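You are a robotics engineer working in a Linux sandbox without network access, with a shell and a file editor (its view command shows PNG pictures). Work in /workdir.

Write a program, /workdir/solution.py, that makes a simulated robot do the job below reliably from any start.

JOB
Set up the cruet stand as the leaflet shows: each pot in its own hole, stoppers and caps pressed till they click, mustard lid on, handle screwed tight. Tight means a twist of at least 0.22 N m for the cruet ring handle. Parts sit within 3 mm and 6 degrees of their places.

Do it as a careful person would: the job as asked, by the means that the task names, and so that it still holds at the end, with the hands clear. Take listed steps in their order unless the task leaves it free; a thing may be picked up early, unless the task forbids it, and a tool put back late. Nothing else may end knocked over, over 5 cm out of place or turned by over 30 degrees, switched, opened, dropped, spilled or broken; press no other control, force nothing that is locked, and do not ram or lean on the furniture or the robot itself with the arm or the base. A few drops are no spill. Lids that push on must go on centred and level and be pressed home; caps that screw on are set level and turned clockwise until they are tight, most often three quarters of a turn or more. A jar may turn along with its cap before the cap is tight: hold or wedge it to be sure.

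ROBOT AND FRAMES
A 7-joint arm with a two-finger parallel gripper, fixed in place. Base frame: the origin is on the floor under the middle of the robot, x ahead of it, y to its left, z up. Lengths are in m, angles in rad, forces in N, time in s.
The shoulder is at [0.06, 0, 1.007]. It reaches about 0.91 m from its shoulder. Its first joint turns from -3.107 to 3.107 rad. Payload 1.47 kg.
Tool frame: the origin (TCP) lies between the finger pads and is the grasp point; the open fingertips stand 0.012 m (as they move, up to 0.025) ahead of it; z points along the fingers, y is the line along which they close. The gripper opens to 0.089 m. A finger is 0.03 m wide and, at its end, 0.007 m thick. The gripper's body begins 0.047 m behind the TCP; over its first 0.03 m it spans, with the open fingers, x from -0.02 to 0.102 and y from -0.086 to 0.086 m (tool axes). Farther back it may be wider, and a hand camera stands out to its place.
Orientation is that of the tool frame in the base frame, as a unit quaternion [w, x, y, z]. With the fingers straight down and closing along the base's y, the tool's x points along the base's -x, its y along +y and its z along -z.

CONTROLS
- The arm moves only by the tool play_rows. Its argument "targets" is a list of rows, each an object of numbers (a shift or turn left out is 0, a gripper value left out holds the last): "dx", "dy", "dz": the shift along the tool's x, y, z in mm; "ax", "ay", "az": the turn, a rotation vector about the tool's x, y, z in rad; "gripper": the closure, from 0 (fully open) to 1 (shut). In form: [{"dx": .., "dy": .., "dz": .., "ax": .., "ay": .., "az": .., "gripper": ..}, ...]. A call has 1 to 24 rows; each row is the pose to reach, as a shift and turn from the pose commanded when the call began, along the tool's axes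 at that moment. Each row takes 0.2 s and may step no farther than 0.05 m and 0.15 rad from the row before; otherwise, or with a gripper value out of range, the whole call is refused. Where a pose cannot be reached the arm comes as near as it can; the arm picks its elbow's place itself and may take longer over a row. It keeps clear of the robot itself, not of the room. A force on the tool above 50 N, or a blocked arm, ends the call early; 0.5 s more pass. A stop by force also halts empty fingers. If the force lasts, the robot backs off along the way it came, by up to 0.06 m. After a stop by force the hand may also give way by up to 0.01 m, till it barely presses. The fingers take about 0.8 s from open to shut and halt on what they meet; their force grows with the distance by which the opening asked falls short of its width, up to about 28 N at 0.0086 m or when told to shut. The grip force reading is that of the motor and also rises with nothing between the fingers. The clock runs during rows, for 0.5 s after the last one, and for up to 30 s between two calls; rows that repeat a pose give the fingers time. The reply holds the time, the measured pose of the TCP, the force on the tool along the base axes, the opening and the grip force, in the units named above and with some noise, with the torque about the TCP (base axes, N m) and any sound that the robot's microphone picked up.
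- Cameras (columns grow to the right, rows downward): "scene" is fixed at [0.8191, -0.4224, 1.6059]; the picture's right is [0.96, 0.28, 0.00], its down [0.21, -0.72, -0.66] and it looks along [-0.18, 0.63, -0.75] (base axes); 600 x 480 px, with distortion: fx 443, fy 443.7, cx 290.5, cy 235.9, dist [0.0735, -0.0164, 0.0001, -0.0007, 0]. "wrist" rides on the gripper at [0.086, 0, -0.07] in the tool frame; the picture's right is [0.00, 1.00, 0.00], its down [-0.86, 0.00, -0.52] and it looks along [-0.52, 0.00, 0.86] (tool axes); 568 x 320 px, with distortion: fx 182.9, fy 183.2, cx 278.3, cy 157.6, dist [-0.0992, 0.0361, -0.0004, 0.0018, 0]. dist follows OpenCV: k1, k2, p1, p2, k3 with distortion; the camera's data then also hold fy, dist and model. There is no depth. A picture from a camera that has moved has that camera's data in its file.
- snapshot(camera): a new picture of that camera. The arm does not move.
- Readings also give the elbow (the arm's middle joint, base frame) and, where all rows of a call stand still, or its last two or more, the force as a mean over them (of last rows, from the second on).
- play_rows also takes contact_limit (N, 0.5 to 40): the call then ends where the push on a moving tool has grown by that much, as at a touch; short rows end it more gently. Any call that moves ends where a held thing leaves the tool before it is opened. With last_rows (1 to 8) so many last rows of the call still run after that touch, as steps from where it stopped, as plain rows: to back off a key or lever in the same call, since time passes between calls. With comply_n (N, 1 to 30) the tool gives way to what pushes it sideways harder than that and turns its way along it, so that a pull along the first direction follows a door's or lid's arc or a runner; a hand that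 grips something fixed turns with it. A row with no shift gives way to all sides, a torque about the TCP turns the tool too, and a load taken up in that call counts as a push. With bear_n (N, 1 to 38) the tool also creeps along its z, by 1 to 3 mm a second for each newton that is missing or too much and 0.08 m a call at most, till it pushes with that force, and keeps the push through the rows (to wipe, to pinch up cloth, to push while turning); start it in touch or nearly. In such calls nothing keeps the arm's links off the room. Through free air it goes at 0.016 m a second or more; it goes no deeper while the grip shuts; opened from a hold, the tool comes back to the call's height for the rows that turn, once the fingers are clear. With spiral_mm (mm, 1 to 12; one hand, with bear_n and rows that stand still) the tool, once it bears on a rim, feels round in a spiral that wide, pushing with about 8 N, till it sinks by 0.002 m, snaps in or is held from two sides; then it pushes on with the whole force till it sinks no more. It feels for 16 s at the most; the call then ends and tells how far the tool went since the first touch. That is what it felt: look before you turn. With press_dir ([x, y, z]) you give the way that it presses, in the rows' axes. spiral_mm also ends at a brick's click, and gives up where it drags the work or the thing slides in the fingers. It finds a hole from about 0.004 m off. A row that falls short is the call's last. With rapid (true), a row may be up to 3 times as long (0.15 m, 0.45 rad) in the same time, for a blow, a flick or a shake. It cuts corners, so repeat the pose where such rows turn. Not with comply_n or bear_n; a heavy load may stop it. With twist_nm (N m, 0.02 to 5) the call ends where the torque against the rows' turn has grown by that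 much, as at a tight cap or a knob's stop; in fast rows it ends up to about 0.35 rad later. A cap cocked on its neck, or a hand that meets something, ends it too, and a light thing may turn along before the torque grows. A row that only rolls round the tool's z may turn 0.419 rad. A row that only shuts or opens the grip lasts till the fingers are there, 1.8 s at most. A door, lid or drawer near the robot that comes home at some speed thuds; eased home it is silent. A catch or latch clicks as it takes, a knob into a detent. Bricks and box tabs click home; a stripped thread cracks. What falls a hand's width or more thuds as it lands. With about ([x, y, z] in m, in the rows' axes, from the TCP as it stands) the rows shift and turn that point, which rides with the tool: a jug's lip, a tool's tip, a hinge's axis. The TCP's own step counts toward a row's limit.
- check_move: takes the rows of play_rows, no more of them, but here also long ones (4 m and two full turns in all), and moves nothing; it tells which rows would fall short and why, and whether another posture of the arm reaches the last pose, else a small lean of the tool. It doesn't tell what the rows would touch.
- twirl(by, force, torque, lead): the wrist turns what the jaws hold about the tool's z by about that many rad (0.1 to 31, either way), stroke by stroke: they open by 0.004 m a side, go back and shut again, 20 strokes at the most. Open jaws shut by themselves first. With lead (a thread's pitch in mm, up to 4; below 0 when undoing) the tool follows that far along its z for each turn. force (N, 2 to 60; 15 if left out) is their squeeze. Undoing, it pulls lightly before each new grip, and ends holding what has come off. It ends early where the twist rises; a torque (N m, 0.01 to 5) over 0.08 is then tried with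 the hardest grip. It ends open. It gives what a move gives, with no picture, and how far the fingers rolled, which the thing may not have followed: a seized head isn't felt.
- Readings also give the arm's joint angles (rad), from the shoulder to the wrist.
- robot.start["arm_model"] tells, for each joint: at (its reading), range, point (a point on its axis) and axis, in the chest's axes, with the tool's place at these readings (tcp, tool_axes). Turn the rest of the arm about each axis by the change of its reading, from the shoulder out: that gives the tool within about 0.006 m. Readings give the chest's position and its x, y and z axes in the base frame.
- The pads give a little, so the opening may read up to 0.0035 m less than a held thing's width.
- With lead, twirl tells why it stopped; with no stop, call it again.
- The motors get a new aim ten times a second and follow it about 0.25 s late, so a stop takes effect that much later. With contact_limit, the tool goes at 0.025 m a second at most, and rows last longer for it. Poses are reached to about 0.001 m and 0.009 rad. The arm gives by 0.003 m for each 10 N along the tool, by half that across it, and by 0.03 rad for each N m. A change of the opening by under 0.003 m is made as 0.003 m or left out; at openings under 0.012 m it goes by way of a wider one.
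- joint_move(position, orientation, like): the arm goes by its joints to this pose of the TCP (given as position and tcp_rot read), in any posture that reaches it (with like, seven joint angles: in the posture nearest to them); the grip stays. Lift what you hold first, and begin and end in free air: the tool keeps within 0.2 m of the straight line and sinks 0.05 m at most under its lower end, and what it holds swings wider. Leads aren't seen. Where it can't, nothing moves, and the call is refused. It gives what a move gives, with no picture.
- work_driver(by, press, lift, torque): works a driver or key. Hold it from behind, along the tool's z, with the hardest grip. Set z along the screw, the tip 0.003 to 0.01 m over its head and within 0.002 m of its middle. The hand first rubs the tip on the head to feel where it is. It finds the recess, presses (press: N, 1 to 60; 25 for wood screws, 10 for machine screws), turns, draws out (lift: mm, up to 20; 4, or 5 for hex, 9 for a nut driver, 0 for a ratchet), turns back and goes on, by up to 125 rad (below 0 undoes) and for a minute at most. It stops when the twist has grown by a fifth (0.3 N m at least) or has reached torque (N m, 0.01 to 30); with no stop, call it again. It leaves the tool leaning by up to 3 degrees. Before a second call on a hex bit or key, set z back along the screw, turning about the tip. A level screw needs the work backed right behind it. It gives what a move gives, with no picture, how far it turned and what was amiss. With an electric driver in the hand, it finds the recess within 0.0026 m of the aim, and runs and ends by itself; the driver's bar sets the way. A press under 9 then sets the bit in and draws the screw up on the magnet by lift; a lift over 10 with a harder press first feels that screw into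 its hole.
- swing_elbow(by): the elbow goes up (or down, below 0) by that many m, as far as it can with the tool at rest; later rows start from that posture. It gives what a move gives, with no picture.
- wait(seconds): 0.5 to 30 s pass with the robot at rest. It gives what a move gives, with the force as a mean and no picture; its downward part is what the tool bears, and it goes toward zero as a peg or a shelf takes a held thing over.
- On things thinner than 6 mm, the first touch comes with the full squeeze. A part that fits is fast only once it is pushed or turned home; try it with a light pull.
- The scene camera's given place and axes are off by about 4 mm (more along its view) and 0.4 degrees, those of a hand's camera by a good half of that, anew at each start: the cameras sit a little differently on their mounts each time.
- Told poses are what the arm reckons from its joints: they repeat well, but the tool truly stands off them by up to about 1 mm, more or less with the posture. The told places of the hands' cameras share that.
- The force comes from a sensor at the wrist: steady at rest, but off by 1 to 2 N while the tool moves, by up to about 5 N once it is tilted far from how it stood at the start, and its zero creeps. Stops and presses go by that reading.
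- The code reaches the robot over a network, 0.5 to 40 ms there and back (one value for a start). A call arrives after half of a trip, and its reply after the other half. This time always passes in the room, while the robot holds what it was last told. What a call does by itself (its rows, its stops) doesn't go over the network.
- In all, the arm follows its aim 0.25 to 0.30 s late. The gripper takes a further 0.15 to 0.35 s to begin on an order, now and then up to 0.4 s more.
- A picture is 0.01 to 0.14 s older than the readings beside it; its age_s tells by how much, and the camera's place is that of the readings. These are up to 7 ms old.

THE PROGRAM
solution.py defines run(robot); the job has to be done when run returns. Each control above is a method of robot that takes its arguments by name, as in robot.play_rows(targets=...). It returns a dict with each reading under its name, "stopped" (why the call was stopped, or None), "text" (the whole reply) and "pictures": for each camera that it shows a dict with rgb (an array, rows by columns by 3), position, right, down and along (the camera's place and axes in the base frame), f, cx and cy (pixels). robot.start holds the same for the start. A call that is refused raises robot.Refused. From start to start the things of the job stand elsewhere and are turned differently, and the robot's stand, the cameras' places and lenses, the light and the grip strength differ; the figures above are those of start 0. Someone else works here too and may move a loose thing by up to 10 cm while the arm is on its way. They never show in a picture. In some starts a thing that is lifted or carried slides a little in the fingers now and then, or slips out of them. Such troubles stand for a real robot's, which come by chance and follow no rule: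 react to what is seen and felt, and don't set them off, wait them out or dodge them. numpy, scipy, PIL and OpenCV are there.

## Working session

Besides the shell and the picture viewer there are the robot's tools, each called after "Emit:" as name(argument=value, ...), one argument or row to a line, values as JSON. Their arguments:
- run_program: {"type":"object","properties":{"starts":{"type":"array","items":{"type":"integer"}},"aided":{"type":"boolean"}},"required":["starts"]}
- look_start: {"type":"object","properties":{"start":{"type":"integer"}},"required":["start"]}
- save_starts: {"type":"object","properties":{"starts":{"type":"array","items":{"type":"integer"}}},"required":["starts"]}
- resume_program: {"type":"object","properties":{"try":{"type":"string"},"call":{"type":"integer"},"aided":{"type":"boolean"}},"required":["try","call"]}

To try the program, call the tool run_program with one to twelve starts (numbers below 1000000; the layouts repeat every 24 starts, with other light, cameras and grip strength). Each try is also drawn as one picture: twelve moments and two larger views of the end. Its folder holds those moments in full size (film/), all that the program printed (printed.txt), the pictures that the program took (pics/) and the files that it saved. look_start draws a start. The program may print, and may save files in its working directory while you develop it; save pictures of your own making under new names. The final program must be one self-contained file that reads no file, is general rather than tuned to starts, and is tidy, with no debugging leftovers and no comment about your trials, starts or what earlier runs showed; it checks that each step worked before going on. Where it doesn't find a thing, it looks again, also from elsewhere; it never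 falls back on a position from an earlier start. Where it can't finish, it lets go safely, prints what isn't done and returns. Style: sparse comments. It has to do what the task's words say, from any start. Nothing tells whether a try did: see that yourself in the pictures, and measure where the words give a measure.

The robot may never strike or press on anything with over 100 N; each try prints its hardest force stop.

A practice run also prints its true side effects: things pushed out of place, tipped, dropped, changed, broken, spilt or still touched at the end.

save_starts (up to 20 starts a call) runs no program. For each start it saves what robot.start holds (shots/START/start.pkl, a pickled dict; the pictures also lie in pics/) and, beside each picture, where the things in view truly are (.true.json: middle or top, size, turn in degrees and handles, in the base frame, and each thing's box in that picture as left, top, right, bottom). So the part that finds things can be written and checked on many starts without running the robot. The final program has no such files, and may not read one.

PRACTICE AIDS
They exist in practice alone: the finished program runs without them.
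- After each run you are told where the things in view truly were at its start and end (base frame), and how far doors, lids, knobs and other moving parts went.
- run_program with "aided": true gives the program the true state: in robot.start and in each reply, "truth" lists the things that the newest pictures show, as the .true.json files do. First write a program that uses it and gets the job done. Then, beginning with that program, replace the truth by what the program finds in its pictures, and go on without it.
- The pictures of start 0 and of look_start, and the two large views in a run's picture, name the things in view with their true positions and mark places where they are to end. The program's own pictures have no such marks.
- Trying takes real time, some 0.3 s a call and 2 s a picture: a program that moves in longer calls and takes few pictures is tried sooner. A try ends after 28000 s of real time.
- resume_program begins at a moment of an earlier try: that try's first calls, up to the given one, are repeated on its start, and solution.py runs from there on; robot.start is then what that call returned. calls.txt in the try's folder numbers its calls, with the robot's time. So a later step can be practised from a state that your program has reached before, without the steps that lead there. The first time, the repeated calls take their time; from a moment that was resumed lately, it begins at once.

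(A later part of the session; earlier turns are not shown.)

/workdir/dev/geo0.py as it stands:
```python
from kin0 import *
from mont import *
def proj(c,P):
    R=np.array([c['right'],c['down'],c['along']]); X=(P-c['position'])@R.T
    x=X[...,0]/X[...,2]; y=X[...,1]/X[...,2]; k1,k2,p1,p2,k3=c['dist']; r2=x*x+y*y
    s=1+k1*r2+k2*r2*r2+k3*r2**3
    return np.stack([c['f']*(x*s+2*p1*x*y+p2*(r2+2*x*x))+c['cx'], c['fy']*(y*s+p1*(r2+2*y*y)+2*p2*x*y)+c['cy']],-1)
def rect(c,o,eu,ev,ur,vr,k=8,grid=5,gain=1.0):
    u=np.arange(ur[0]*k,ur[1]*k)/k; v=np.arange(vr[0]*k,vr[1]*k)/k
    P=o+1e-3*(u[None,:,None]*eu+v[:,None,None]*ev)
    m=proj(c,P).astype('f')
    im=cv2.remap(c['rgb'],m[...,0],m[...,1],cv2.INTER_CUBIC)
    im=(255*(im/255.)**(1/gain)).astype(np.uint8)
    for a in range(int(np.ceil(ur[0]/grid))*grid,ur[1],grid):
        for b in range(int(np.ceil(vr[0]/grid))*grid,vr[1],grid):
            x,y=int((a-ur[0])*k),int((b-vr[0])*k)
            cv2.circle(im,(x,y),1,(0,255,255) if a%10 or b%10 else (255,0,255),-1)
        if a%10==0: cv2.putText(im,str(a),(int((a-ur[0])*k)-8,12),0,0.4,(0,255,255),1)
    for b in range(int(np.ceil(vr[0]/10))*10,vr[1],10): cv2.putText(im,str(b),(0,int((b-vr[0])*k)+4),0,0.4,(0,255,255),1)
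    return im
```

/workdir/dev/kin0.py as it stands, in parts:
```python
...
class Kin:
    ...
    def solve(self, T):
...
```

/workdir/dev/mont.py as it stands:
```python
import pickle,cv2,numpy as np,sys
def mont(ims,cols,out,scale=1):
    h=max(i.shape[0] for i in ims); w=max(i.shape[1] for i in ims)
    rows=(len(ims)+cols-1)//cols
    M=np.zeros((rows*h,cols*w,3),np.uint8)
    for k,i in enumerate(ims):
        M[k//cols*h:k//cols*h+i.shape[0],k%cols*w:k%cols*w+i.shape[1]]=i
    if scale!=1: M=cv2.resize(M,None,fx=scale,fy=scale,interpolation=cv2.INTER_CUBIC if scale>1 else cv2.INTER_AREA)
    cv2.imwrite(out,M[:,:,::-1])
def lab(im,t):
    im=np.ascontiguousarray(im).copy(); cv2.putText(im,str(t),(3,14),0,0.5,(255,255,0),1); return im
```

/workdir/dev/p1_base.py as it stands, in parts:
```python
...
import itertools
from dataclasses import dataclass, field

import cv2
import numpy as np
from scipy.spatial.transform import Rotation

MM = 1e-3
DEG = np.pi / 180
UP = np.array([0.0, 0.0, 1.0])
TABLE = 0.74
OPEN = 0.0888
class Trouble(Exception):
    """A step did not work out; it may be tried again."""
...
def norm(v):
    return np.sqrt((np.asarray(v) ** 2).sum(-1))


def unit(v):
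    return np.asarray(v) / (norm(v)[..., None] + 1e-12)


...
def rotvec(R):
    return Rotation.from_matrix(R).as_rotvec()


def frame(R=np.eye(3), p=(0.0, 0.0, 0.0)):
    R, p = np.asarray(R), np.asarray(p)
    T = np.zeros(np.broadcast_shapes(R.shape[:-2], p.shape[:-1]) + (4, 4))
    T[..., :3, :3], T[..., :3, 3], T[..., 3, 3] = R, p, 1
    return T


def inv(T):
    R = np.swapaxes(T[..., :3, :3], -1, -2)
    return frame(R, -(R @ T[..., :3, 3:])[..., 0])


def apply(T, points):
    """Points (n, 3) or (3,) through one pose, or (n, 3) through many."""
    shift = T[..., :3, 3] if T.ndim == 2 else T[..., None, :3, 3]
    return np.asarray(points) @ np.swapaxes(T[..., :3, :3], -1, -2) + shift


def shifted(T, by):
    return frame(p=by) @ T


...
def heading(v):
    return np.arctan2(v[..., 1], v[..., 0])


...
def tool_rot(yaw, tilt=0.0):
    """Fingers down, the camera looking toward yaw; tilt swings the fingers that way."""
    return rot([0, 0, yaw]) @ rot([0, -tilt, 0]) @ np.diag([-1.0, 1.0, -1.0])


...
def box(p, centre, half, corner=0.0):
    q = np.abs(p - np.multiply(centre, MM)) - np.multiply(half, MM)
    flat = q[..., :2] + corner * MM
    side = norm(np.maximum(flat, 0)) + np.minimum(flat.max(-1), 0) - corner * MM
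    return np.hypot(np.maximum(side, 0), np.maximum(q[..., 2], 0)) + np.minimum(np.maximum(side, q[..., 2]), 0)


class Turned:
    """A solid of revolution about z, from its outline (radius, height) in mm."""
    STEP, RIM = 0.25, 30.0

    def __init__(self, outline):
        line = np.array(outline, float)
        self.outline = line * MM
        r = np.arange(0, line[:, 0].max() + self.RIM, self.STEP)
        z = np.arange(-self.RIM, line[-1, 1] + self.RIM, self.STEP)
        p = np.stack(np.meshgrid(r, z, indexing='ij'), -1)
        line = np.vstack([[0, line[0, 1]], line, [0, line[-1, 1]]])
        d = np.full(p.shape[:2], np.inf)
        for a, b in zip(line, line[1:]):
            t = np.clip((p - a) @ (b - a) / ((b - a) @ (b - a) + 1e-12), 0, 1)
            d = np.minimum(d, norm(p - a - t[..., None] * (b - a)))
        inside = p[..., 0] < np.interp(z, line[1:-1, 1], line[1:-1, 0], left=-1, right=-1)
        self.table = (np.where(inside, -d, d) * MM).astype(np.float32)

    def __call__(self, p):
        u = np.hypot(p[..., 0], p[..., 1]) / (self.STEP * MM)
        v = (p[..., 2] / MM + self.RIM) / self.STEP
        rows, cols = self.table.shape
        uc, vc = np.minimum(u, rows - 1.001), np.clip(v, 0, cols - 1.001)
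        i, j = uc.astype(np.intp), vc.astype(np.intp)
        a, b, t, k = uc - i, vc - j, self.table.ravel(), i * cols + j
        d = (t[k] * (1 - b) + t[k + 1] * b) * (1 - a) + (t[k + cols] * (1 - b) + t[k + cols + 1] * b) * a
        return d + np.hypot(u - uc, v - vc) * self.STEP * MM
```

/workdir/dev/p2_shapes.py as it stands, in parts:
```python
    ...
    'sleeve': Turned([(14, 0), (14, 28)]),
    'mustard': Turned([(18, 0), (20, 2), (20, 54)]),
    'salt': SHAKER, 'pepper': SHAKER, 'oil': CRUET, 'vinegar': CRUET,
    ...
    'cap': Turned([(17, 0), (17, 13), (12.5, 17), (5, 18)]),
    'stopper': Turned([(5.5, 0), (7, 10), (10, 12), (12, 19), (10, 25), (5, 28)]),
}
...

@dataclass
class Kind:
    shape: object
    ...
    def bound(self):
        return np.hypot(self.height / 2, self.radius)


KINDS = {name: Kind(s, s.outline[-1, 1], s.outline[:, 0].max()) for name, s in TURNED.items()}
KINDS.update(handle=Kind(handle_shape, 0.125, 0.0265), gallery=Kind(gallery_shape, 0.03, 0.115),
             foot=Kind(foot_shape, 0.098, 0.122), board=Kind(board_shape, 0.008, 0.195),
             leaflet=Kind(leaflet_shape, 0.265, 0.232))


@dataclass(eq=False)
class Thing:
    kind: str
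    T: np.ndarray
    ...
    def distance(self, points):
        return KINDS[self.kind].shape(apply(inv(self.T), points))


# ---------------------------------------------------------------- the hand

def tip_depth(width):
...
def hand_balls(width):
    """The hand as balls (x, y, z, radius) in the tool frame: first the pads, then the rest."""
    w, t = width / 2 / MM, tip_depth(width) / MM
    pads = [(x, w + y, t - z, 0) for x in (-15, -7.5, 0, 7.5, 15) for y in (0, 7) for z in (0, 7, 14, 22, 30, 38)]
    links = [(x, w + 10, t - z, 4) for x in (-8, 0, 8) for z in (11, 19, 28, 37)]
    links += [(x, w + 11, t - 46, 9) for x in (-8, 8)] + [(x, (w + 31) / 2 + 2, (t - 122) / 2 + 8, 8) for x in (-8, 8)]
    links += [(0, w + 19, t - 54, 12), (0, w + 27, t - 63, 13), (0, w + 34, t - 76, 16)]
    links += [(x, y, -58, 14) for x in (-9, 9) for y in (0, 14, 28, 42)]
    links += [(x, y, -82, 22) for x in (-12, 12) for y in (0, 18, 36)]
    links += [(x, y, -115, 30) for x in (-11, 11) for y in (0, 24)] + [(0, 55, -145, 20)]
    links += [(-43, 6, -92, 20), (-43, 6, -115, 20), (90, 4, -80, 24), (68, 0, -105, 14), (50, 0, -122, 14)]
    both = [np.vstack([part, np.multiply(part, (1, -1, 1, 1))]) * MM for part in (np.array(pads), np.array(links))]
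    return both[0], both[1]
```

View /workdir/start0/pics/000_scene.png

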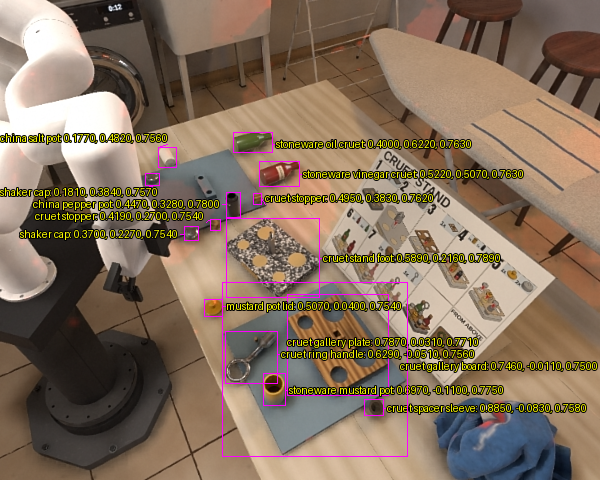

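```bash
cd /workdir/dev; cat > t1.py <<'E'
from geo0 import *
S=pickle.load(open('../runs/009_start2/shots.pkl','rb'))
for i,s in enumerate(S): print(i,s['cam'],s['tag'],round(s['width'],4))
ims=[]
for i,s in enumerate(S):
    if s['cam']=='scene':
        T=s['T']; o=T[:3,3]; d=unit(o+0.03*T[:3,2]-s['position']); ev=unit(T[:3,2]-d*(T[:3,2]@d)); eu=np.cross(ev,d)
        if i in (2,3,4,5,9,10,11,12): ims.append(lab(rect(s,o,eu,ev,(-30,30),(-5,70),k=7,gain=1.3),i))
mont(ims,4,'../view/a.png')
E
python3 t1.py
```

```text
0 wrist mustard pre 0.07
1 wrist mustard held 0.04
2 scene mustard 0.04
3 scene mustard 0.04
4 scene mustard 0.04
5 scene mustard 0.04
6 scene mustard 0.04
7 wrist stopper pre 0.05
8 wrist stopper held 0.0229
9 scene stopper 0.0229
10 scene stopper 0.0223
11 scene stopper 0.0223
12 scene stopper 0.0223
13 scene stopper 0.0223
```

View /workdir/view/a.png

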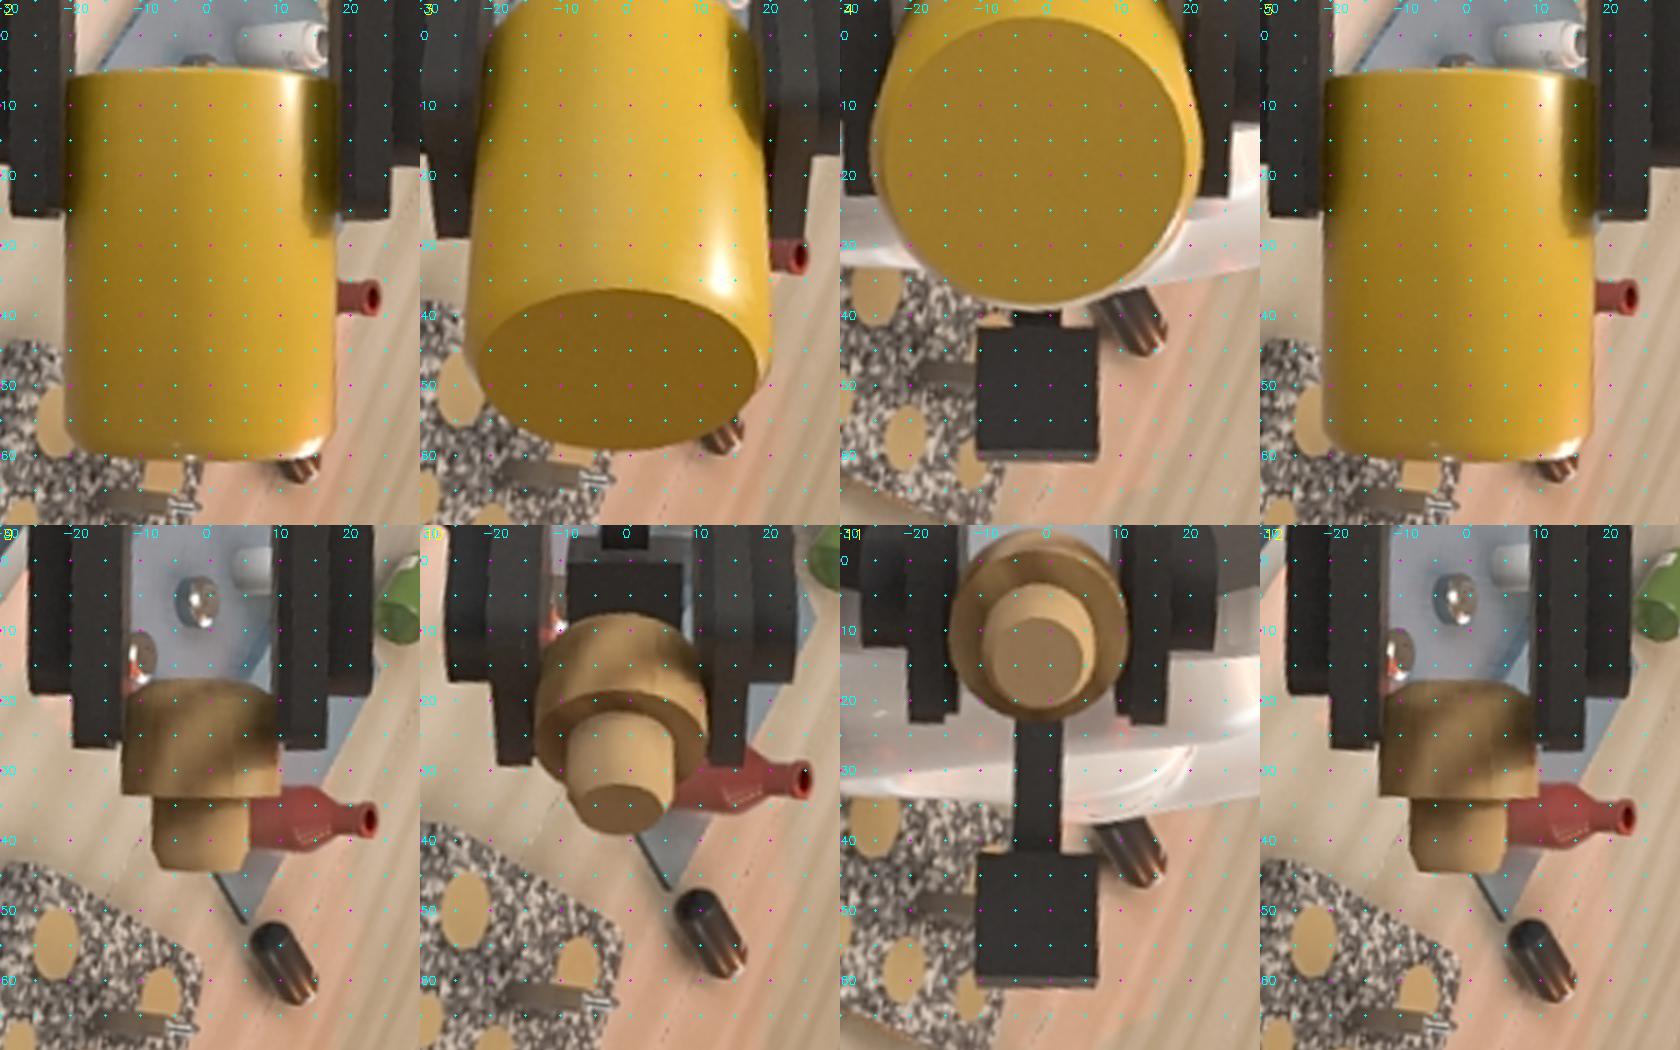

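```bash
cd /workdir/dev; cat > t1.py <<'E'
from geo0 import *
import json,glob
ims=[lab(cv2.resize(pickle.load(open(f'../shots/{i}/start.pkl','rb'))['pictures']['scene']['rgb'],None,fx=.55,fy=.55,interpolation=cv2.INTER_AREA),i) for i in range(24)]
mont(ims,6,'../view/a.png')
print(glob.glob('../shots/0/*')+glob.glob('../shots/0/*/*'))
f=[x for x in glob.glob('../shots/0/**/*true.json',recursive=True) if 'scene' in x][0]
t=json.load(open(f)); 
for x in (t if isinstance(t,list) else t.get('things',t)): print(x)
s=pickle.load(open('../shots/0/start.pkl','rb')); print(s['arm_model'])
E
python3 t1.py
```

```text
['../shots/0/start.pkl', '../shots/0/pics', '../shots/0/pics/000_wrist.true.json', '../shots/0/pics/000_scene.png', '../shots/0/pics/000_wrist.json', '../shots/0/pics/000_scene.json', '../shots/0/pics/000_scene.true.json', '../shots/0/pics/000_wrist.png']
{'name': 'cruet stand foot', 'centre': [0.589, 0.216, 0.789], 'size': [0.2, 0.14, 0.098], 'yaw': -31.0, 'tilt': 0, 'foot_top_z': [0.74, 0.838], 'box': [226, 218, 319, 297]}
{'name': 'cruet spacer sleeve', 'centre': [0.885, -0.083, 0.758], 'size': [0.028, 0.028, 0.028], 'yaw': -79.0, 'tilt': 20, 'foot_top_z': [0.738, 0.778], 'box': [364, 399, 383, 415]}
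{'name': 'cruet gallery plate', 'centre': [0.787, 0.031, 0.771], 'size': [0.188, 0.129, 0.03], 'yaw': -45.0, 'tilt': 0, 'foot_top_z': [0.756, 0.786], 'box': [287, 294, 388, 395]}
{'name': 'stoneware oil cruet', 'centre': [0.4, 0.622, 0.763], 'size': [0.047, 0.047, 0.114], 'yaw': 131.0, 'tilt': 90, 'foot_top_z': [0.736, 0.79], 'box': [233, 132, 272, 152]}
{'name': 'stoneware vinegar cruet', 'centre': [0.522, 0.507, 0.763], 'size': [0.047, 0.047, 0.114], 'yaw': -44.0, 'tilt': 90, 'foot_top_z': [0.731, 0.795], 'box': [259, 161, 299, 186]}
{'name': 'china salt pot', 'centre': [0.177, 0.482, 0.756], 'size': [0.033, 0.033, 0.064], 'yaw': -135.0, 'tilt': 90, 'foot_top_z': [0.734, 0.778], 'box': [158, 147, 176, 167]}
{'name': 'china pepper pot', 'centre': [0.447, 0.328, 0.78], 'size': [0.033, 0.033, 0.064], 'yaw': -41.0, 'tilt': 0, 'foot_top_z': [0.748, 0.812], 'box': [226, 192, 240, 217]}
{'name': 'stoneware mustard pot', 'centre': [0.697, -0.11, 0.775], 'size': [0.04, 0.04, 0.054], 'yaw': 112.0, 'tilt': 0, 'foot_top_z': [0.748, 0.802], 'box': [263, 373, 285, 405]}
{'name': 'mustard pot lid', 'centre': [0.507, 0.04, 0.754], 'size': [0.04, 0.04, 0.028], 'yaw': 36.0, 'tilt': 0, 'foot_top_z': [0.74, 0.768], 'box': [204, 299, 222, 316]}
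{'name': 'cruet stopper', 'centre': [0.419, 0.27, 0.754], 'size': [0.024, 0.024, 0.028], 'yaw': 140.0, 'tilt': 0, 'foot_top_z': [0.74, 0.768], 'box': [210, 219, 220, 230]}
{'name': 'cruet stopper', 'centre': [0.495, 0.383, 0.762], 'size': [0.024, 0.024, 0.028], 'yaw': 40.0, 'tilt': 0, 'foot_top_z': [0.748, 0.776], 'box': [253, 193, 261, 204]}
{'name': 'shaker cap', 'centre': [0.37, 0.227, 0.754], 'size': [0.034, 0.034, 0.018], 'yaw': -52.0, 'tilt': 19, 'foot_top_z': [0.739, 0.769], 'box': [184, 226, 198, 240]}
{'name': 'shaker cap', 'centre': [0.181, 0.384, 0.757], 'size': [0.034, 0.034, 0.018], 'yaw': -44.0, 'tilt': 0, 'foot_top_z': [0.748, 0.766], 'box': [145, 173, 159, 185]}
{'name': 'cruet ring handle', 'centre': [0.629, -0.051, 0.756], 'size': [0.053, 0.025, 0.125], 'yaw': -28.0, 'tilt': 97, 'foot_top_z': [0.735, 0.777], 'box': [225, 331, 277, 383]}
{'name': 'cruet gallery board', 'centre': [0.746, -0.011, 0.75], 'size': [0.27, 0.28, 0.02], 'yaw': -45.0, 'tilt': 0, 'foot_top_z': [0.74, 0.76], 'box': [222, 282, 407, 456]}
{'at': [-1.66993, -0.90356, 1.13673, 2.15531, 0.79535, 1.505, 2.33141], 'range': [[-3.05433, 3.05433], [-2.02458, 2.05949], [-3.05433, 3.05433], [-0.05236, 3.15905], [-3.05433, 3.05433], [-1.65806, 3.10669], [-3.05433, 3.05433]], 'point': [[0.06, 0.0, 0.0], [0.06, 0.0, 0.0], [0.0828, 0.229, 0.1813], [0.1288, 0.2107, 0.1986], [0.4072, -0.001, 0.2302], [0.4072, -0.001, 0.2302], [0.4596, -0.056, 0.1332]], 'axis': [[0.0, 0.0, 1.0], [0.9951, -0.099, 0.0], [0.0778, 0.7817, 0.6188], [0.4741, 0.517, -0.7127], [0.6885, -0.7222, -0.0659], [0.7238, 0.69, -0.0003], [-0.0003, -0.0001, -1.0]], 'slides': [False, False, False, False, False, False, False], 'tcp': [0.4596, -0.056, -0.0166], 'tool_axes': [[-1.0, -0.0009, 0.0003], [-0.0009, 1.0, -0.0001], [-0.0003, -0.0001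, -1.0]]}
```

View /workdir/view/a.png

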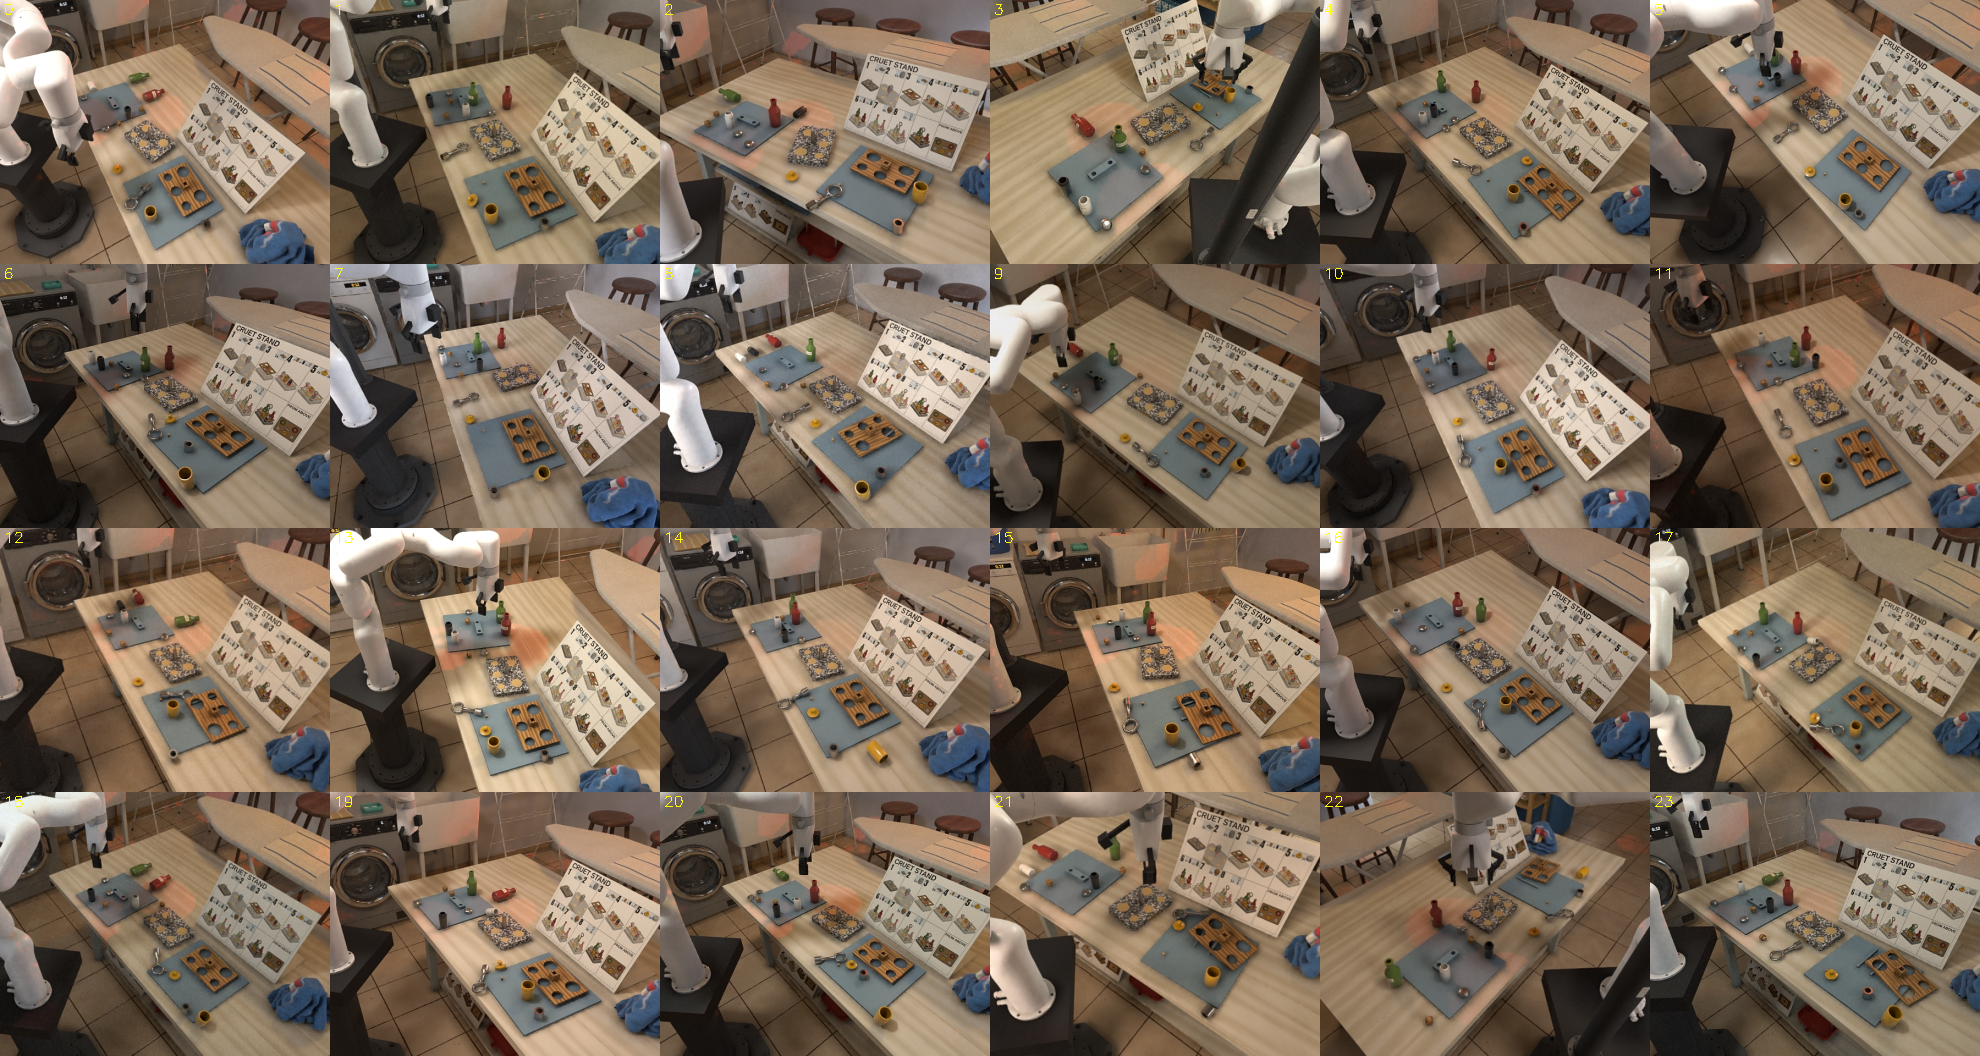

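```bash
cd /workdir/dev; cat > t1.py <<'E'
import pickle,json,glob,numpy as np
np.set_printoptions(precision=2,suppress=True,linewidth=200)
for i in range(24):
    s=pickle.load(open(f'../shots/{i}/start.pkl','rb'))
    t={x['name']:x for f in glob.glob(f'../shots/{i}/pics/*true.json') for x in json.load(open(f))}
    g=lambda n:(t[n]['centre'][:2],t[n]['yaw']) if n in t else None
    print(i,np.array(s['position']),np.array(s['joint angles']),g('cruet stand leaflet'),g('cruet gallery board'),g('cruet pot board'),len(t))
print(t.keys()); print(s['pictures']['wrist'].keys(),{k:v for k,v in s['pictures']['wrist'].items() if k!='rgb'})
E
python3 t1.py; cat cal0.py | head -60
```

```text
from geo0 import *
from scipy.optimize import least_squares
from scipy.ndimage import map_coordinates
def corr(c,x):
    R=np.array([c['right'],c['down'],c['along']]).T
    d=dict(c); d['position']=c['position']+R@x[:3]*1e-3
    R2=R@rot(x[3:6]*1e-3*5); d['right'],d['down'],d['along']=R2.T
    return d
S=pickle.load(open('runs/005_start2/shots.pkl','rb'))
V=S[:9]
a=np.radians(67); ex=np.array([np.cos(a),np.sin(a),0]); ey=np.cross(UP,ex); o=np.array([0.476,0.311,0.0])
g=np.array([(u,v) for u in np.arange(-90,91,2.) for v in np.arange(-60,61,2.) if np.hypot(u,v)>35])*1e-3
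P0=o+g[:,:1]*ex+g[:,1:]*ey
x=np.r_[np.zeros(6),760,np.zeros(6*len(V))]
def cams(x): return [corr(corr(c,x[:6]),x[7+6*i:13+6*i]) for i,c in enumerate(V)]
for sig,free in ((4,0),(2,0),(1,0),(0.7,0),(0.7,1)):
    G=[]
    for c in V:
        im=c['rgb'].astype('f').mean(2); b=cv2.GaussianBlur(im,(0,0),sig)/ (cv2.GaussianBlur(im,(0,0),sig*3+3)+5)
        G.append(b)
    def samp(x):
        P=P0+UP*x[6]*1e-3
        uv=[proj(c,P) for c in cams(x)]
        return np.array([map_coordinates(b,[u[:,1],u[:,0]],order=1) for b,u in zip(G,uv)]),np.array(uv)
    I,uv=samp(x); W=(uv[...,1]>4)&(uv[...,1]<185)&(uv[...,0]>4)&(uv[...,0]<563)
    def res(y):
        z=x.copy(); z[:len(y)]=y
        I,_=samp(z); m=(I*W).sum(0)/(W.sum(0)+1e-9)
        return np.r_[((I-m)*W).ravel()/0.3,z[7:]/0.5*2]
    r=least_squares(res,x[:len(x) if free else 7],loss='soft_l1',f_scale=0.3,diff_step=None,x_scale=1.0,max_nfev=12,jac=lambda y:np.array([(res(y+0.05*e)-res(y-0.05*e))/0.1 for e in np.eye(len(y))]).T)
    x[:len(r.x)]=r.x; print(sig,np.round(x[:7],2),r.cost)
print(np.round(x[7:].reshape(-1,6),2))
C=cams(x)
pickle.dump((x,C),open('view/cal005.pkl','wb'))
ims=[rect(c,o+UP*x[6]*1e-3,ex,ey,(-110,110),(-80,80),4,grid=1000).astype('f') for c in C[:8:2]]
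M=np.median(ims,0).astype(np.uint8)
cv2.imwrite('view/foot.png',M[:,:,::-1])
f=M.astype('f'); m=cv2.GaussianBlur((f[...,0]-f[...,2])/(f.sum(2)+10),(0,0),1)
th=(np.percentile(m,50)+np.percentile(m,95))/2
n,l,st,ce=cv2.connectedComponentsWithStats((m>th).astype(np.uint8))
for s,c in zip(st[1:],ce[1:]):
    if s[4]>2000: print(np.round(c/4-[110,80],2),np.sqrt(s[4]/np.pi)/4)Traceback (most recent call last):
  File "/workdir/dev/t1.py", line 5, in <module>
    t={x['name']:x for f in glob.glob(f'../shots/{i}/pics/*true.json') for x in json.load(open(f))}
       ~^^^^^^^^
TypeError: string indices must be integers, not 'str'
```

```bash
cd /workdir/dev; sed -i "s/for x in json.load(open(f))}/for x in json.load(open(f))['things']}/" t1.py; python3 t1.py; python3 -c "
import json;print(json.load(open('../shots/0/pics/000_scene.true.json')).keys())"; ls ../runs/009_start1 ../runs/009_start1/pics | head -30
```

```text
0 [ 0.46 -0.06  0.99] [-1.67 -0.9   1.14  2.15  0.8   1.5   2.33] None ([0.746, -0.011], -45.0) None 13
1 [0.12 0.52 1.08] [ 1.45  0.14  0.    1.56  0.    1.44 -1.69] None None ([0.223, 0.43], -52.0) 13
2 [0.04 0.49 1.03] [ 1.61  0.04  0.01  1.8   0.    1.3  -1.52] None None ([0.237, 0.498], -45.0) 13
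3 [0.36 0.15 1.  ] [ 1.13 -0.57 -0.55  2.39 -0.3   1.27 -2.4 ] ([0.743, 0.291], -46.0) ([0.578, 0.088], -47.0) None 14
4 [0.01 0.51 1.05] [ 1.66  0.13  0.01  1.65  0.    1.36 -1.47] None None ([0.237, 0.498], -45.0) 13
5 [0.33 0.33 1.01] [ 0.88 -0.18  0.    2.12  0.    1.2  -2.26] None None ([0.24, 0.51], -49.0) 13
6 [0.44 0.3  1.01] [ 0.59  0.03  0.08  1.89 -0.    1.23 -2.48] None None ([0.321, 0.394], -43.0) 13
7 [0.37 0.14 1.09] [ 1.18 -0.58 -0.54  2.13 -0.29  1.53 -2.41] None None None 12
8 [0.06 0.47 1.07] [ 1.5  -0.05  0.07  1.79  0.    1.4  -1.58] None None ([0.21, 0.549], -41.0) 13
9 [0.19 0.43 0.99] [ 1.22 -0.08  0.05  2.07  0.01  1.15 -1.88] None None ([0.272, 0.534], -45.0) 13
10 [0.39 0.36 1.07] [ 0.81  0.04  0.02  1.69  0.    1.41 -2.31] None None ([0.37, 0.485], -42.0) 13
11 [0.04 0.43 1.03] [ 1.57 -0.15  0.04  2.03  0.01  1.26 -1.54] None None ([0.237, 0.569], -45.0) 13
12 [0.22 0.46 1.08] [ 1.23  0.03  0.01  1.69  0.    1.42 -1.9 ] None None ([0.35, 0.537], -46.0) 13
13 [0.37 0.32 1.02] [ 0.79 -0.1   0.01  2.01  0.    1.23 -2.34] None None ([0.234, 0.455], -52.0) 13
14 [0.12 0.44 1.03] [ 1.41 -0.13  0.03  1.99  0.01  1.28 -1.71] None None ([0.343, 0.463], -45.0) 13
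15 [-0.06  0.52  1.02] [ 1.78  0.2   0.02  1.62 -0.01  1.32 -1.34] None None ([0.247, 0.567], -47.0) 13
16 [-0.02  0.48  1.03] [ 1.72  0.01  0.01  1.84  0.    1.29 -1.41] None None ([0.202, 0.534], -45.0) 13
17 [0.01 0.37 1.05] [ 1.69 -0.35  0.    2.16  0.    1.33 -1.45] None None None 12
18 [0.24 0.39 1.09] [ 1.13 -0.17  0.    1.89  0.    1.43 -2.01] None None ([0.233, 0.562], -42.0) 13
19 [0.16 0.49 1.  ] [ 1.37  0.08  0.    1.83  0.    1.22 -1.77] None None ([0.343, 0.463], -45.0) 13
20 [0.44 0.3  1.05] [ 0.64  0.02  0.04  1.78  0.    1.33 -2.47] None None ([0.308, 0.499], -45.0) 13
21 [0.41 0.14 1.06] [ 1.2  -0.47 -0.65  2.11 -0.28  1.42 -2.49] ([0.74, 0.321], -43.0) ([0.57, 0.088], -44.0) None 14
22 [0.26 0.45 1.05] [ 1.15  0.04  0.    1.74  0.    1.35 -1.99] None None ([0.202, 0.534], -45.0) 13
23 [0.1  0.49 1.03] [ 1.48  0.04  0.01  1.82  0.    1.28 -1.65] None None ([0.299, 0.352], -45.0) 13
dict_keys(['cruet stand foot', 'cruet spacer sleeve', 'cruet gallery plate', 'stoneware oil cruet', 'stoneware vinegar cruet', 'china salt pot', 'china pepper pot', 'stoneware mustard pot', 'mustard pot lid', 'cruet stopper', 'shaker cap', 'cruet ring handle', 'cruet pot board'])
dict_keys(['position', 'right', 'down', 'along', 'f', 'cx', 'cy', 'fy', 'dist', 'model', 'age_s', 'rgb']) {'position': array([0.01, 0.49, 1.1 ]), 'right': array([-0.,  1., -0.]), 'down': array([0.86, 0.  , 0.52]), 'along': array([ 0.52, -0.  , -0.86]), 'f': 182.9, 'cx': 278.3, 'cy': 157.6, 'fy': 183.2, 'dist': array([-0.1 ,  0.04, -0.  ,  0.  ,  0.  ]), 'model': 'radial', 'age_s': 0.023}
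dict_keys(['time_s', 'things'])
../runs/009_start1:
calls.txt
film
film.png
log.txt
pics
printed.txt
shots.pkl
solution.py

../runs/009_start1/pics:
000_scene.json
000_scene.png
000_wrist.json
000_wrist.png
005_wrist.json
005_wrist.png
011_wrist.json
011_wrist.png
014_wrist.json
014_wrist.png
017_wrist.json
017_wrist.png
021_wrist.json
021_wrist.png
024_wrist.json
024_wrist.png
030_wrist.json
030_wrist.png
036_wrist.json
```

```bash
cd /workdir/dev; python3 - <<'E'
s=open('p2_shapes.py').read()
s=s.replace("'stopper': Turned([(5.5, 0), (7, 10), (10, 12), (12, 19), (10, 25), (5, 28)]),","'stopper': Turned([(5.7, 0), (7, 3), (7, 11), (11.8, 11.1), (11.8, 23.5), (10, 26.5), (6, 28)]),")
s=s.replace("Turned([(18, 0), (20, 2), (20, 54)])","Turned([(17.5, 0), (20, 3), (20, 54)])")
s=s.replace("""(50, 0, -122, 14)]
""","""(50, 0, -122, 14)]
    links += [(0, 0, z, 48) for z in (-175, -210, -245, -280)]
""")
s=s.replace("""leaflet=Kind(leaflet_shape, 0.265, 0.232))""","""leaflet=Kind(leaflet_shape, 0.265, 0.232), cloth=Kind(cloth_shape, 0.12, 0.15))""")
s=s.replace("""@dataclass
class Kind:""","""def cloth_shape(p):
    return box(p, (0, 0, 50), (140, 140, 50), 140)


@dataclass
class Kind:""")
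s=s.replace("""        return np.hypot(self.height / 2, self.radius)
""","""        return np.hypot(self.height / 2, self.radius)

    @cached_property
    def skin(self):
        \"\"\"Points on the surface, about 6 mm apart.\"\"\"
        across, along = np.arange(-self.radius, self.radius + 0.006, 0.006), np.arange(0, self.height + 0.006, 0.006)
        p = np.stack(np.meshgrid(across, across, along), -1).reshape(-1, 3)
        p = p[np.abs(self.shape(p)) < 0.0035]
        for _ in range(2):
            p = p - self.shape(p)[:, None] * unit(slope(self.shape, p))
        return p
""")
s=s.replace("""# ---------------------------------------------------------------- the hand
""","""def clearance(balls, things, most=0.03):
    \"\"\"The least gap between each set of balls (..., n, 4) and the table or the things.\"\"\"
    p, r = balls[..., :3], balls[..., 3]
    gap = np.minimum(p[..., 2] - r - TABLE, most)
    flat = p.reshape(-1, 3)
    low, high = flat.min(0), flat.max(0)
    for thing in things:
        middle, reach = thing.middle, KINDS[thing.kind].bound + most
        if norm(middle - np.clip(middle, low, high)) < reach + r.max():
            near = ((p - middle) ** 2).sum(-1) < (reach + r) ** 2
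            gap[near] = np.minimum(gap[near], thing.distance(p[near]) - r[near])
    return gap.min(-1)


def moved(T, balls):
    p = apply(T, balls[:, :3])
    return np.concatenate([p, np.broadcast_to(balls[:, 3:], p.shape[:-1] + (1,))], -1)


# ---------------------------------------------------------------- the hand
""")
open('p2_shapes.py','w').write(s)
s=open('p1_base.py').read()
s=s.replace("from dataclasses import dataclass, field\n","from dataclasses import dataclass\nfrom functools import cached_property\n")
s=s.replace("""class Turned:""","""def slope(shape, p, step=0.3 * MM):
    d = shape(p[..., None, :] + step * np.vstack([np.eye(3), -np.eye(3)]))
    return (d[..., :3] - d[..., 3:]) / (2 * step)


class Turned:""")
open('p1_base.py','w').write(s)
E
cat > p3_arm.py <<'E'
from p2_shapes import *  # DEV


# ---------------------------------------------------------------- the arm

class Chain:
    """The arm's kinematics, for many postures at once."""

    def __init__(self, start):
        model, chest = start['arm_model'], np.array(start['chest position'])
        self.zero = np.array(model['at'])
        self.low, self.high = np.array(model['range']).T + [[0.12], [-0.12]]
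        self.low[3] = 0.62  # short of a straight elbow
        self.points, self.axes = np.array(model['point']) + chest, unit(np.array(model['axis']))
        self.tool = frame(np.array(model['tool_axes']).T, np.array(model['tcp']) + chest)
        self.cross = np.cross(np.eye(3), self.axes[:, None])

    def forward(self, q):
        R, t = np.eye(3), np.zeros((len(q), 3))
        points, axes = np.empty((2, len(q), 7, 3))
        for i, K in enumerate(self.cross):
            points[:, i], axes[:, i] = R @ self.points[i] + t, R @ self.axes[i]
            turn = (q[:, i] - self.zero[i])[:, None, None]
            R = R @ (np.eye(3) + np.sin(turn) * K + (1 - np.cos(turn)) * (K @ K))
            t = points[:, i] - R @ self.points[i]
        return frame(R, t) @ self.tool, points, axes

    def inverse(self, T, q, rounds=12, settle=0.0):
        """Postures near q for the tool poses T, and which are reached; settle draws the elbow upright."""
        q = np.array(np.broadcast_to(q, (len(T), 7)))
        for k in range(rounds):
            now, points, axes = self.forward(q)
            error = np.hstack([T[:, :3, 3] - now[:, :3, 3], 0.3 * rotvec((T @ inv(now))[:, :3, :3])])
            J = np.concatenate([np.cross(axes, now[:, None, :3, 3] - points), 0.3 * axes], 2)
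            Jt = J.transpose(0, 2, 1)
            wish = -settle * (k < rounds - 4) * q * [0, 0, 1, 0, 0.15, 0, 0]
            rest = error[..., None] - Jt @ wish[..., None]
            step = wish + (J @ np.linalg.solve(Jt @ J + 2e-4 * np.eye(6), rest))[..., 0]
            q += step / np.maximum(1, np.abs(step).max(1, keepdims=True) / 0.6)
            q[:, :6] = np.clip(q[:, :6], self.low[:6], self.high[:6])
        if settle:
            q[:, 6] = (q[:, 6] + np.pi) % (2 * np.pi) - np.pi
        return q, (norm(error) < 0.7 * MM) & (np.abs(q[:, 6]) < self.high[6])

    def postures(self, T):
        bearing = heading(T[:, :3, 3] - 0.25 * T[:, :3, 2] - self.points[0])
        q = np.tile([0, 0.3, 0, 1.7, 0, 1.1, 0], (len(T), 1))
        q[:, 0] = bearing
        x = (inv(self.forward(q)[0]) @ T)[:, :3, :3]
        q[:, 6] = np.arctan2(x[:, 1, 0] - x[:, 0, 1], x[:, 0, 0] + x[:, 1, 1])
        return self.inverse(T, q, 20, 0.4)

    def balls(self, q):
        """The wrist and the forearm as balls, and the tool's pose."""
        T, points, axes = self.forward(q)
        wrist, back = points[:, 5:6], axes[:, 4:5] * np.sign(((points[:, 3:4] - points[:, 5:6]) * axes[:, 4:5]).sum(-1, keepdims=True))
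        p = np.concatenate([wrist + axes[:, 5:6] * np.array([[-0.04], [0.04]]),
                            wrist + back * np.arange(0.05, 0.36, 0.05)[:, None]], 1)
        return np.concatenate([p, np.full(p.shape[:2] + (1,), 0.062)], -1), T


class Slipped(Trouble):
    """The held part has left the fingers."""


class Arm:
    """Moves the robot, clear of the things that are known."""

    def __init__(self, robot, things):
        self.robot, self.things, self.chain = robot, things, Chain(robot.start)
        self.held, self.hold = None, None
        self.take(robot.start)

    def take(self, reply):
        w, x, y, z = reply['tcp_rot']
        self.T = frame(Rotation.from_quat([x, y, z, w]).as_matrix(), reply['position'])
        self.q, self.width = np.array(reply['joint angles']), reply['gripper_width']
        self.force = np.array(reply.get('mean force', reply['ft_force']))
        if self.held:
            self.held.T = self.T @ self.hold

    def call(self, name, **args):
        try:
            reply = getattr(self.robot, name)(**args)
        except self.robot.Refused as why:
            log('   REFUSED', name, why)  # DEV
            raise Trouble(f'{name} was refused: {why}') from None
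        self.take(reply)
        log_reply(name, args, reply)  # DEV
        if self.held and 'left the tool' in (reply['stopped'] or ''):
            raise Slipped(f'the {self.held.kind} slipped out')
        return reply

    def grip(self, width):
        return self.call('play_rows', targets=[{'gripper': float(np.clip(1 - width / OPEN, 0, 1))}])

    def line(self, T, step=0.03, **options):
        """A straight move; the reply tells whether it was stopped."""
        while True:
            D = inv(self.T) @ T
            way = np.r_[D[:3, 3] / MM, rotvec(D[:3, :3])]
            count = int(np.ceil(max(norm(D[:3, 3]) / step, norm(way[3:]) / 0.12, 1)))
            rows = [dict(zip(('dx', 'dy', 'dz', 'ax', 'ay', 'az'), (way * (i + 1) / count).tolist()))
                    for i in range(min(count, 24))]
            before = self.T
            reply = self.call('play_rows', targets=rows, **options)
            if count <= 24 or reply['stopped'] or norm((self.T - before)[:3, 3]) < step:
                return reply

    def reach(self, T, within=0.6 * MM, **options):
        """A straight move through free air that has to arrive."""
        for _ in range(3):
            stopped = self.line(T, **options)['stopped']
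            off = inv(self.T) @ T
            miss = norm(off[:3, 3]) + 0.08 * norm(rotvec(off[:3, :3]))
            if stopped or miss < within:
                break
        if miss > within + 3 * MM:
            raise Trouble(f'the hand did not get there ({stopped or "out of reach"})')

    def body(self, width=None):
        """The hand and what it holds, as balls in the tool frame."""
        parts = list(hand_balls(self.width if width is None else width))
        if self.held:
            skin = apply(self.hold, KINDS[self.held.kind].skin)[::3]
            parts.append(np.c_[skin, np.full(len(skin), 2 * MM)])
        return np.vstack(parts)

    def gaps(self, q, body):
        links, T = self.chain.balls(q)
        return clearance(np.concatenate([moved(T, body), links], 1), [t for t in self.things if t is not self.held])

    @staticmethod
    def between(a, b, step):
        count = int(np.ceil(max(np.abs(b - a)[:6].max(), abs(b - a)[6] / 4, 1e-6) / step))
        return a + np.linspace(0, 1, count + 1)[1:, None] * (b - a)

    def route(self, goal):
        """Postures that lead to the goal: straight, or over raised stations."""
        body, ends = self.body(), np.array([self.q, goal])
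        need = min(0.02, self.gaps(ends, body).min() - 2 * MM)
        stations = []
        for q, T in zip(ends, self.chain.forward(ends)[0]):
            inward = unit((self.chain.points[0] - T[:3, 3]) * [1, 1, 0])
            shifts = np.array([UP * up + inward * back for up in (0, 0.03, 0.07, 0.12, 0.2, 0.3) for back in (0, 0.06, 0.15, 0.25)])
            postures, reached = self.chain.inverse(shifted(T, shifts), q)
            free = [(norm(s), p) for s, p, ok in zip(shifts, postures, reached)
                    if ok and norm(s) and self.gaps(self.between(q, p, 0.03), body).min() >= need]
            stations.append([(0.0, q)] + free)
            if len(stations) == 1 and self.gaps(self.between(q, goal, 0.03), body).min() >= need:
                return [goal]
        for (_, a), (_, b) in sorted(itertools.product(*stations), key=lambda pair: pair[0][0] + pair[1][0]):
            if all(self.gaps(self.between(a, b, step), body).min() >= need for step in (0.15, 0.03)):
                return [a, b, goal]
        raise Trouble('no free way')

    def travel(self, T, goal=None):
        """Goes by the joints to a pose in free air."""
        if goal is None:
            (goal,), (reached,) = self.chain.postures(T[None])
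            if not reached:
                raise Trouble('a pose is out of reach')
        last = self.q
        for station in self.route(goal):
            if np.abs(station - last).max() > 1e-3:
                for q in self.between(last, station, 0.9):
                    self.swing_to(q)
            last = station

    def swing_to(self, q, splits=2):
        T = self.chain.forward(q[None])[0][0]
        x, y, z, w = Rotation.from_matrix(T[:3, :3]).as_quat().tolist()
        try:
            reply = self.call('joint_move', position=T[:3, 3].tolist(), orientation=[w, x, y, z], like=q.tolist())
        except Slipped:
            raise
        except Trouble:
            if not splits:
                return self.reach(T, 2 * MM)
            self.swing_to((self.q + q) / 2, splits - 1)
            return self.swing_to(q, splits - 1)
        if reply['stopped']:
            raise Trouble(f'the arm was stopped: {reply["stopped"]}')
E
cat > devlog.py <<'E'
import os,sys,time,numpy as np
np.set_printoptions(precision=4,suppress=True,linewidth=220)
_f=None
def log(*a):
    global _f
    if _f is None: _f=open('log.txt','a',buffering=1) if '/runs/' in os.getcwd() else sys.stdout
    print(*a,file=_f)
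def log_reply(name,args,r):
    extra=[l[:160] for l in r['text'].split('\n') if not l.startswith(('clock','position','tcp_rot','ft_force','moment','gripper_w','grasp_f','joint','elbow','chest','mean'))]
    a={k:v for k,v in args.items() if k not in('targets','position','orientation','like')}
    if 'targets' in args: a['n']=len(args['targets']); a['to']=[round(v,3 if k[0] in 'ag' else 1) for k,v in args['targets'][-1].items()]
    if 'like' in args:
        d=np.abs(np.array(args['like'])-r['joint angles']).max()
        if d>0.1: a['offlike']=round(d,2)
    log('    .',r['clock'],name,a,r['position'],r['ft_force'],r['gripper_width'],*extra)
E
sed -i 's/^from scipy.spatial.transform import Rotation$/from scipy.spatial.transform import Rotation\nfrom devlog import *  # DEV/' p1_base.py
cat > t1.py <<'E'
from p3_arm import *
import pickle,time
s=pickle.load(open('../shots/1/start.pkl','rb')); C=Chain(s)
print(C.forward(np.array([s['joint angles']]))[0],s['position'])
for r,z in ((.3,.78),(.5,.78),(.7,.78),(.8,.78),(.65,.95),(.45,1.12)):
    T=np.array([frame(tool_rot(y,t),[.06+r*np.cos(.5),r*np.sin(.5),z]) for t in (0,.4,.8,1.1) for y in .5+np.arange(12)*30*DEG])
    t0=time.time(); q,ok=C.postures(T); print(r,z,round(time.time()-t0,3),[''.join('#' if o else '.' for o in row) for row in ok.reshape(4,12)],np.abs(q[ok][:,2]).max() if ok.any() else 0)
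    if r==.5: print(np.round(q[24:36],2))
for k in KINDS: 
    if k not in('board','leaflet','cloth'): print(k,len(KINDS[k].skin),end=' ')
E
python3 t1.py
```

```text
[[[-1.      0.0007 -0.0002  0.1211]
  [ 0.0006  1.      0.0018  0.5162]
  [ 0.0002  0.0018 -1.      1.0757]
  [ 0.      0.      0.      1.    ]]] [0.1211, 0.5165, 1.0755]
0.3 0.78 0.013 ['.###########', '.###########', '.###########', '.###########'] 0.10042786014093585
0.5 0.78 0.013 ['.###########', '.###########', '.###########', '.####...####'] 0.14315073467386985
[[ 0.5   0.5   0.    2.62 -0.   -0.78  3.14]
 [ 0.4   0.32  0.02  2.36  2.05  0.47  0.58]
 [ 0.2   0.41  0.07  2.23  1.32  0.76  0.73]
 [ 0.15  0.58  0.07  1.92  0.83  1.1   0.71]
 [ 0.22  0.79  0.05  1.54  0.51  1.45  0.57]
 [ 0.34  0.99  0.03  1.15  0.26  1.75  0.34]
 [ 0.5   1.09 -0.    0.96 -0.    1.89 -0.  ]
 [ 0.66  0.99 -0.03  1.15 -0.26  1.75 -0.34]
 [ 0.78  0.79 -0.05  1.54 -0.52  1.45 -0.57]
 [ 0.85  0.58 -0.07  1.92 -0.83  1.1  -0.71]
 [ 0.8   0.41 -0.07  2.23 -1.32  0.76 -0.73]
 [ 0.6   0.32 -0.02  2.36 -2.05  0.47 -0.58]]
0.7 0.78 0.012 ['.###########', '.###.....###', '.##.......##', '.##.......##'] 1.1087891966028864
0.8 0.78 0.011 ['............', '............', '.#.........#', '.#.........#'] 0.8429820856037873
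0.65 0.95 0.012 ['.###########', '.###.....###', '.###.....###', '.###.....###'] 0.1038673650705455
0.45 1.12 0.012 ['.###########', '.###########', '.#####.#####', '.####...####'] 0.0896776033185468
sleeve 126 mustard 283 salt 254 pepper 254 oil 533 vinegar 533 lid 135 cap 109 stopper 77 handle 278 gallery 1298 foot 2039 
```

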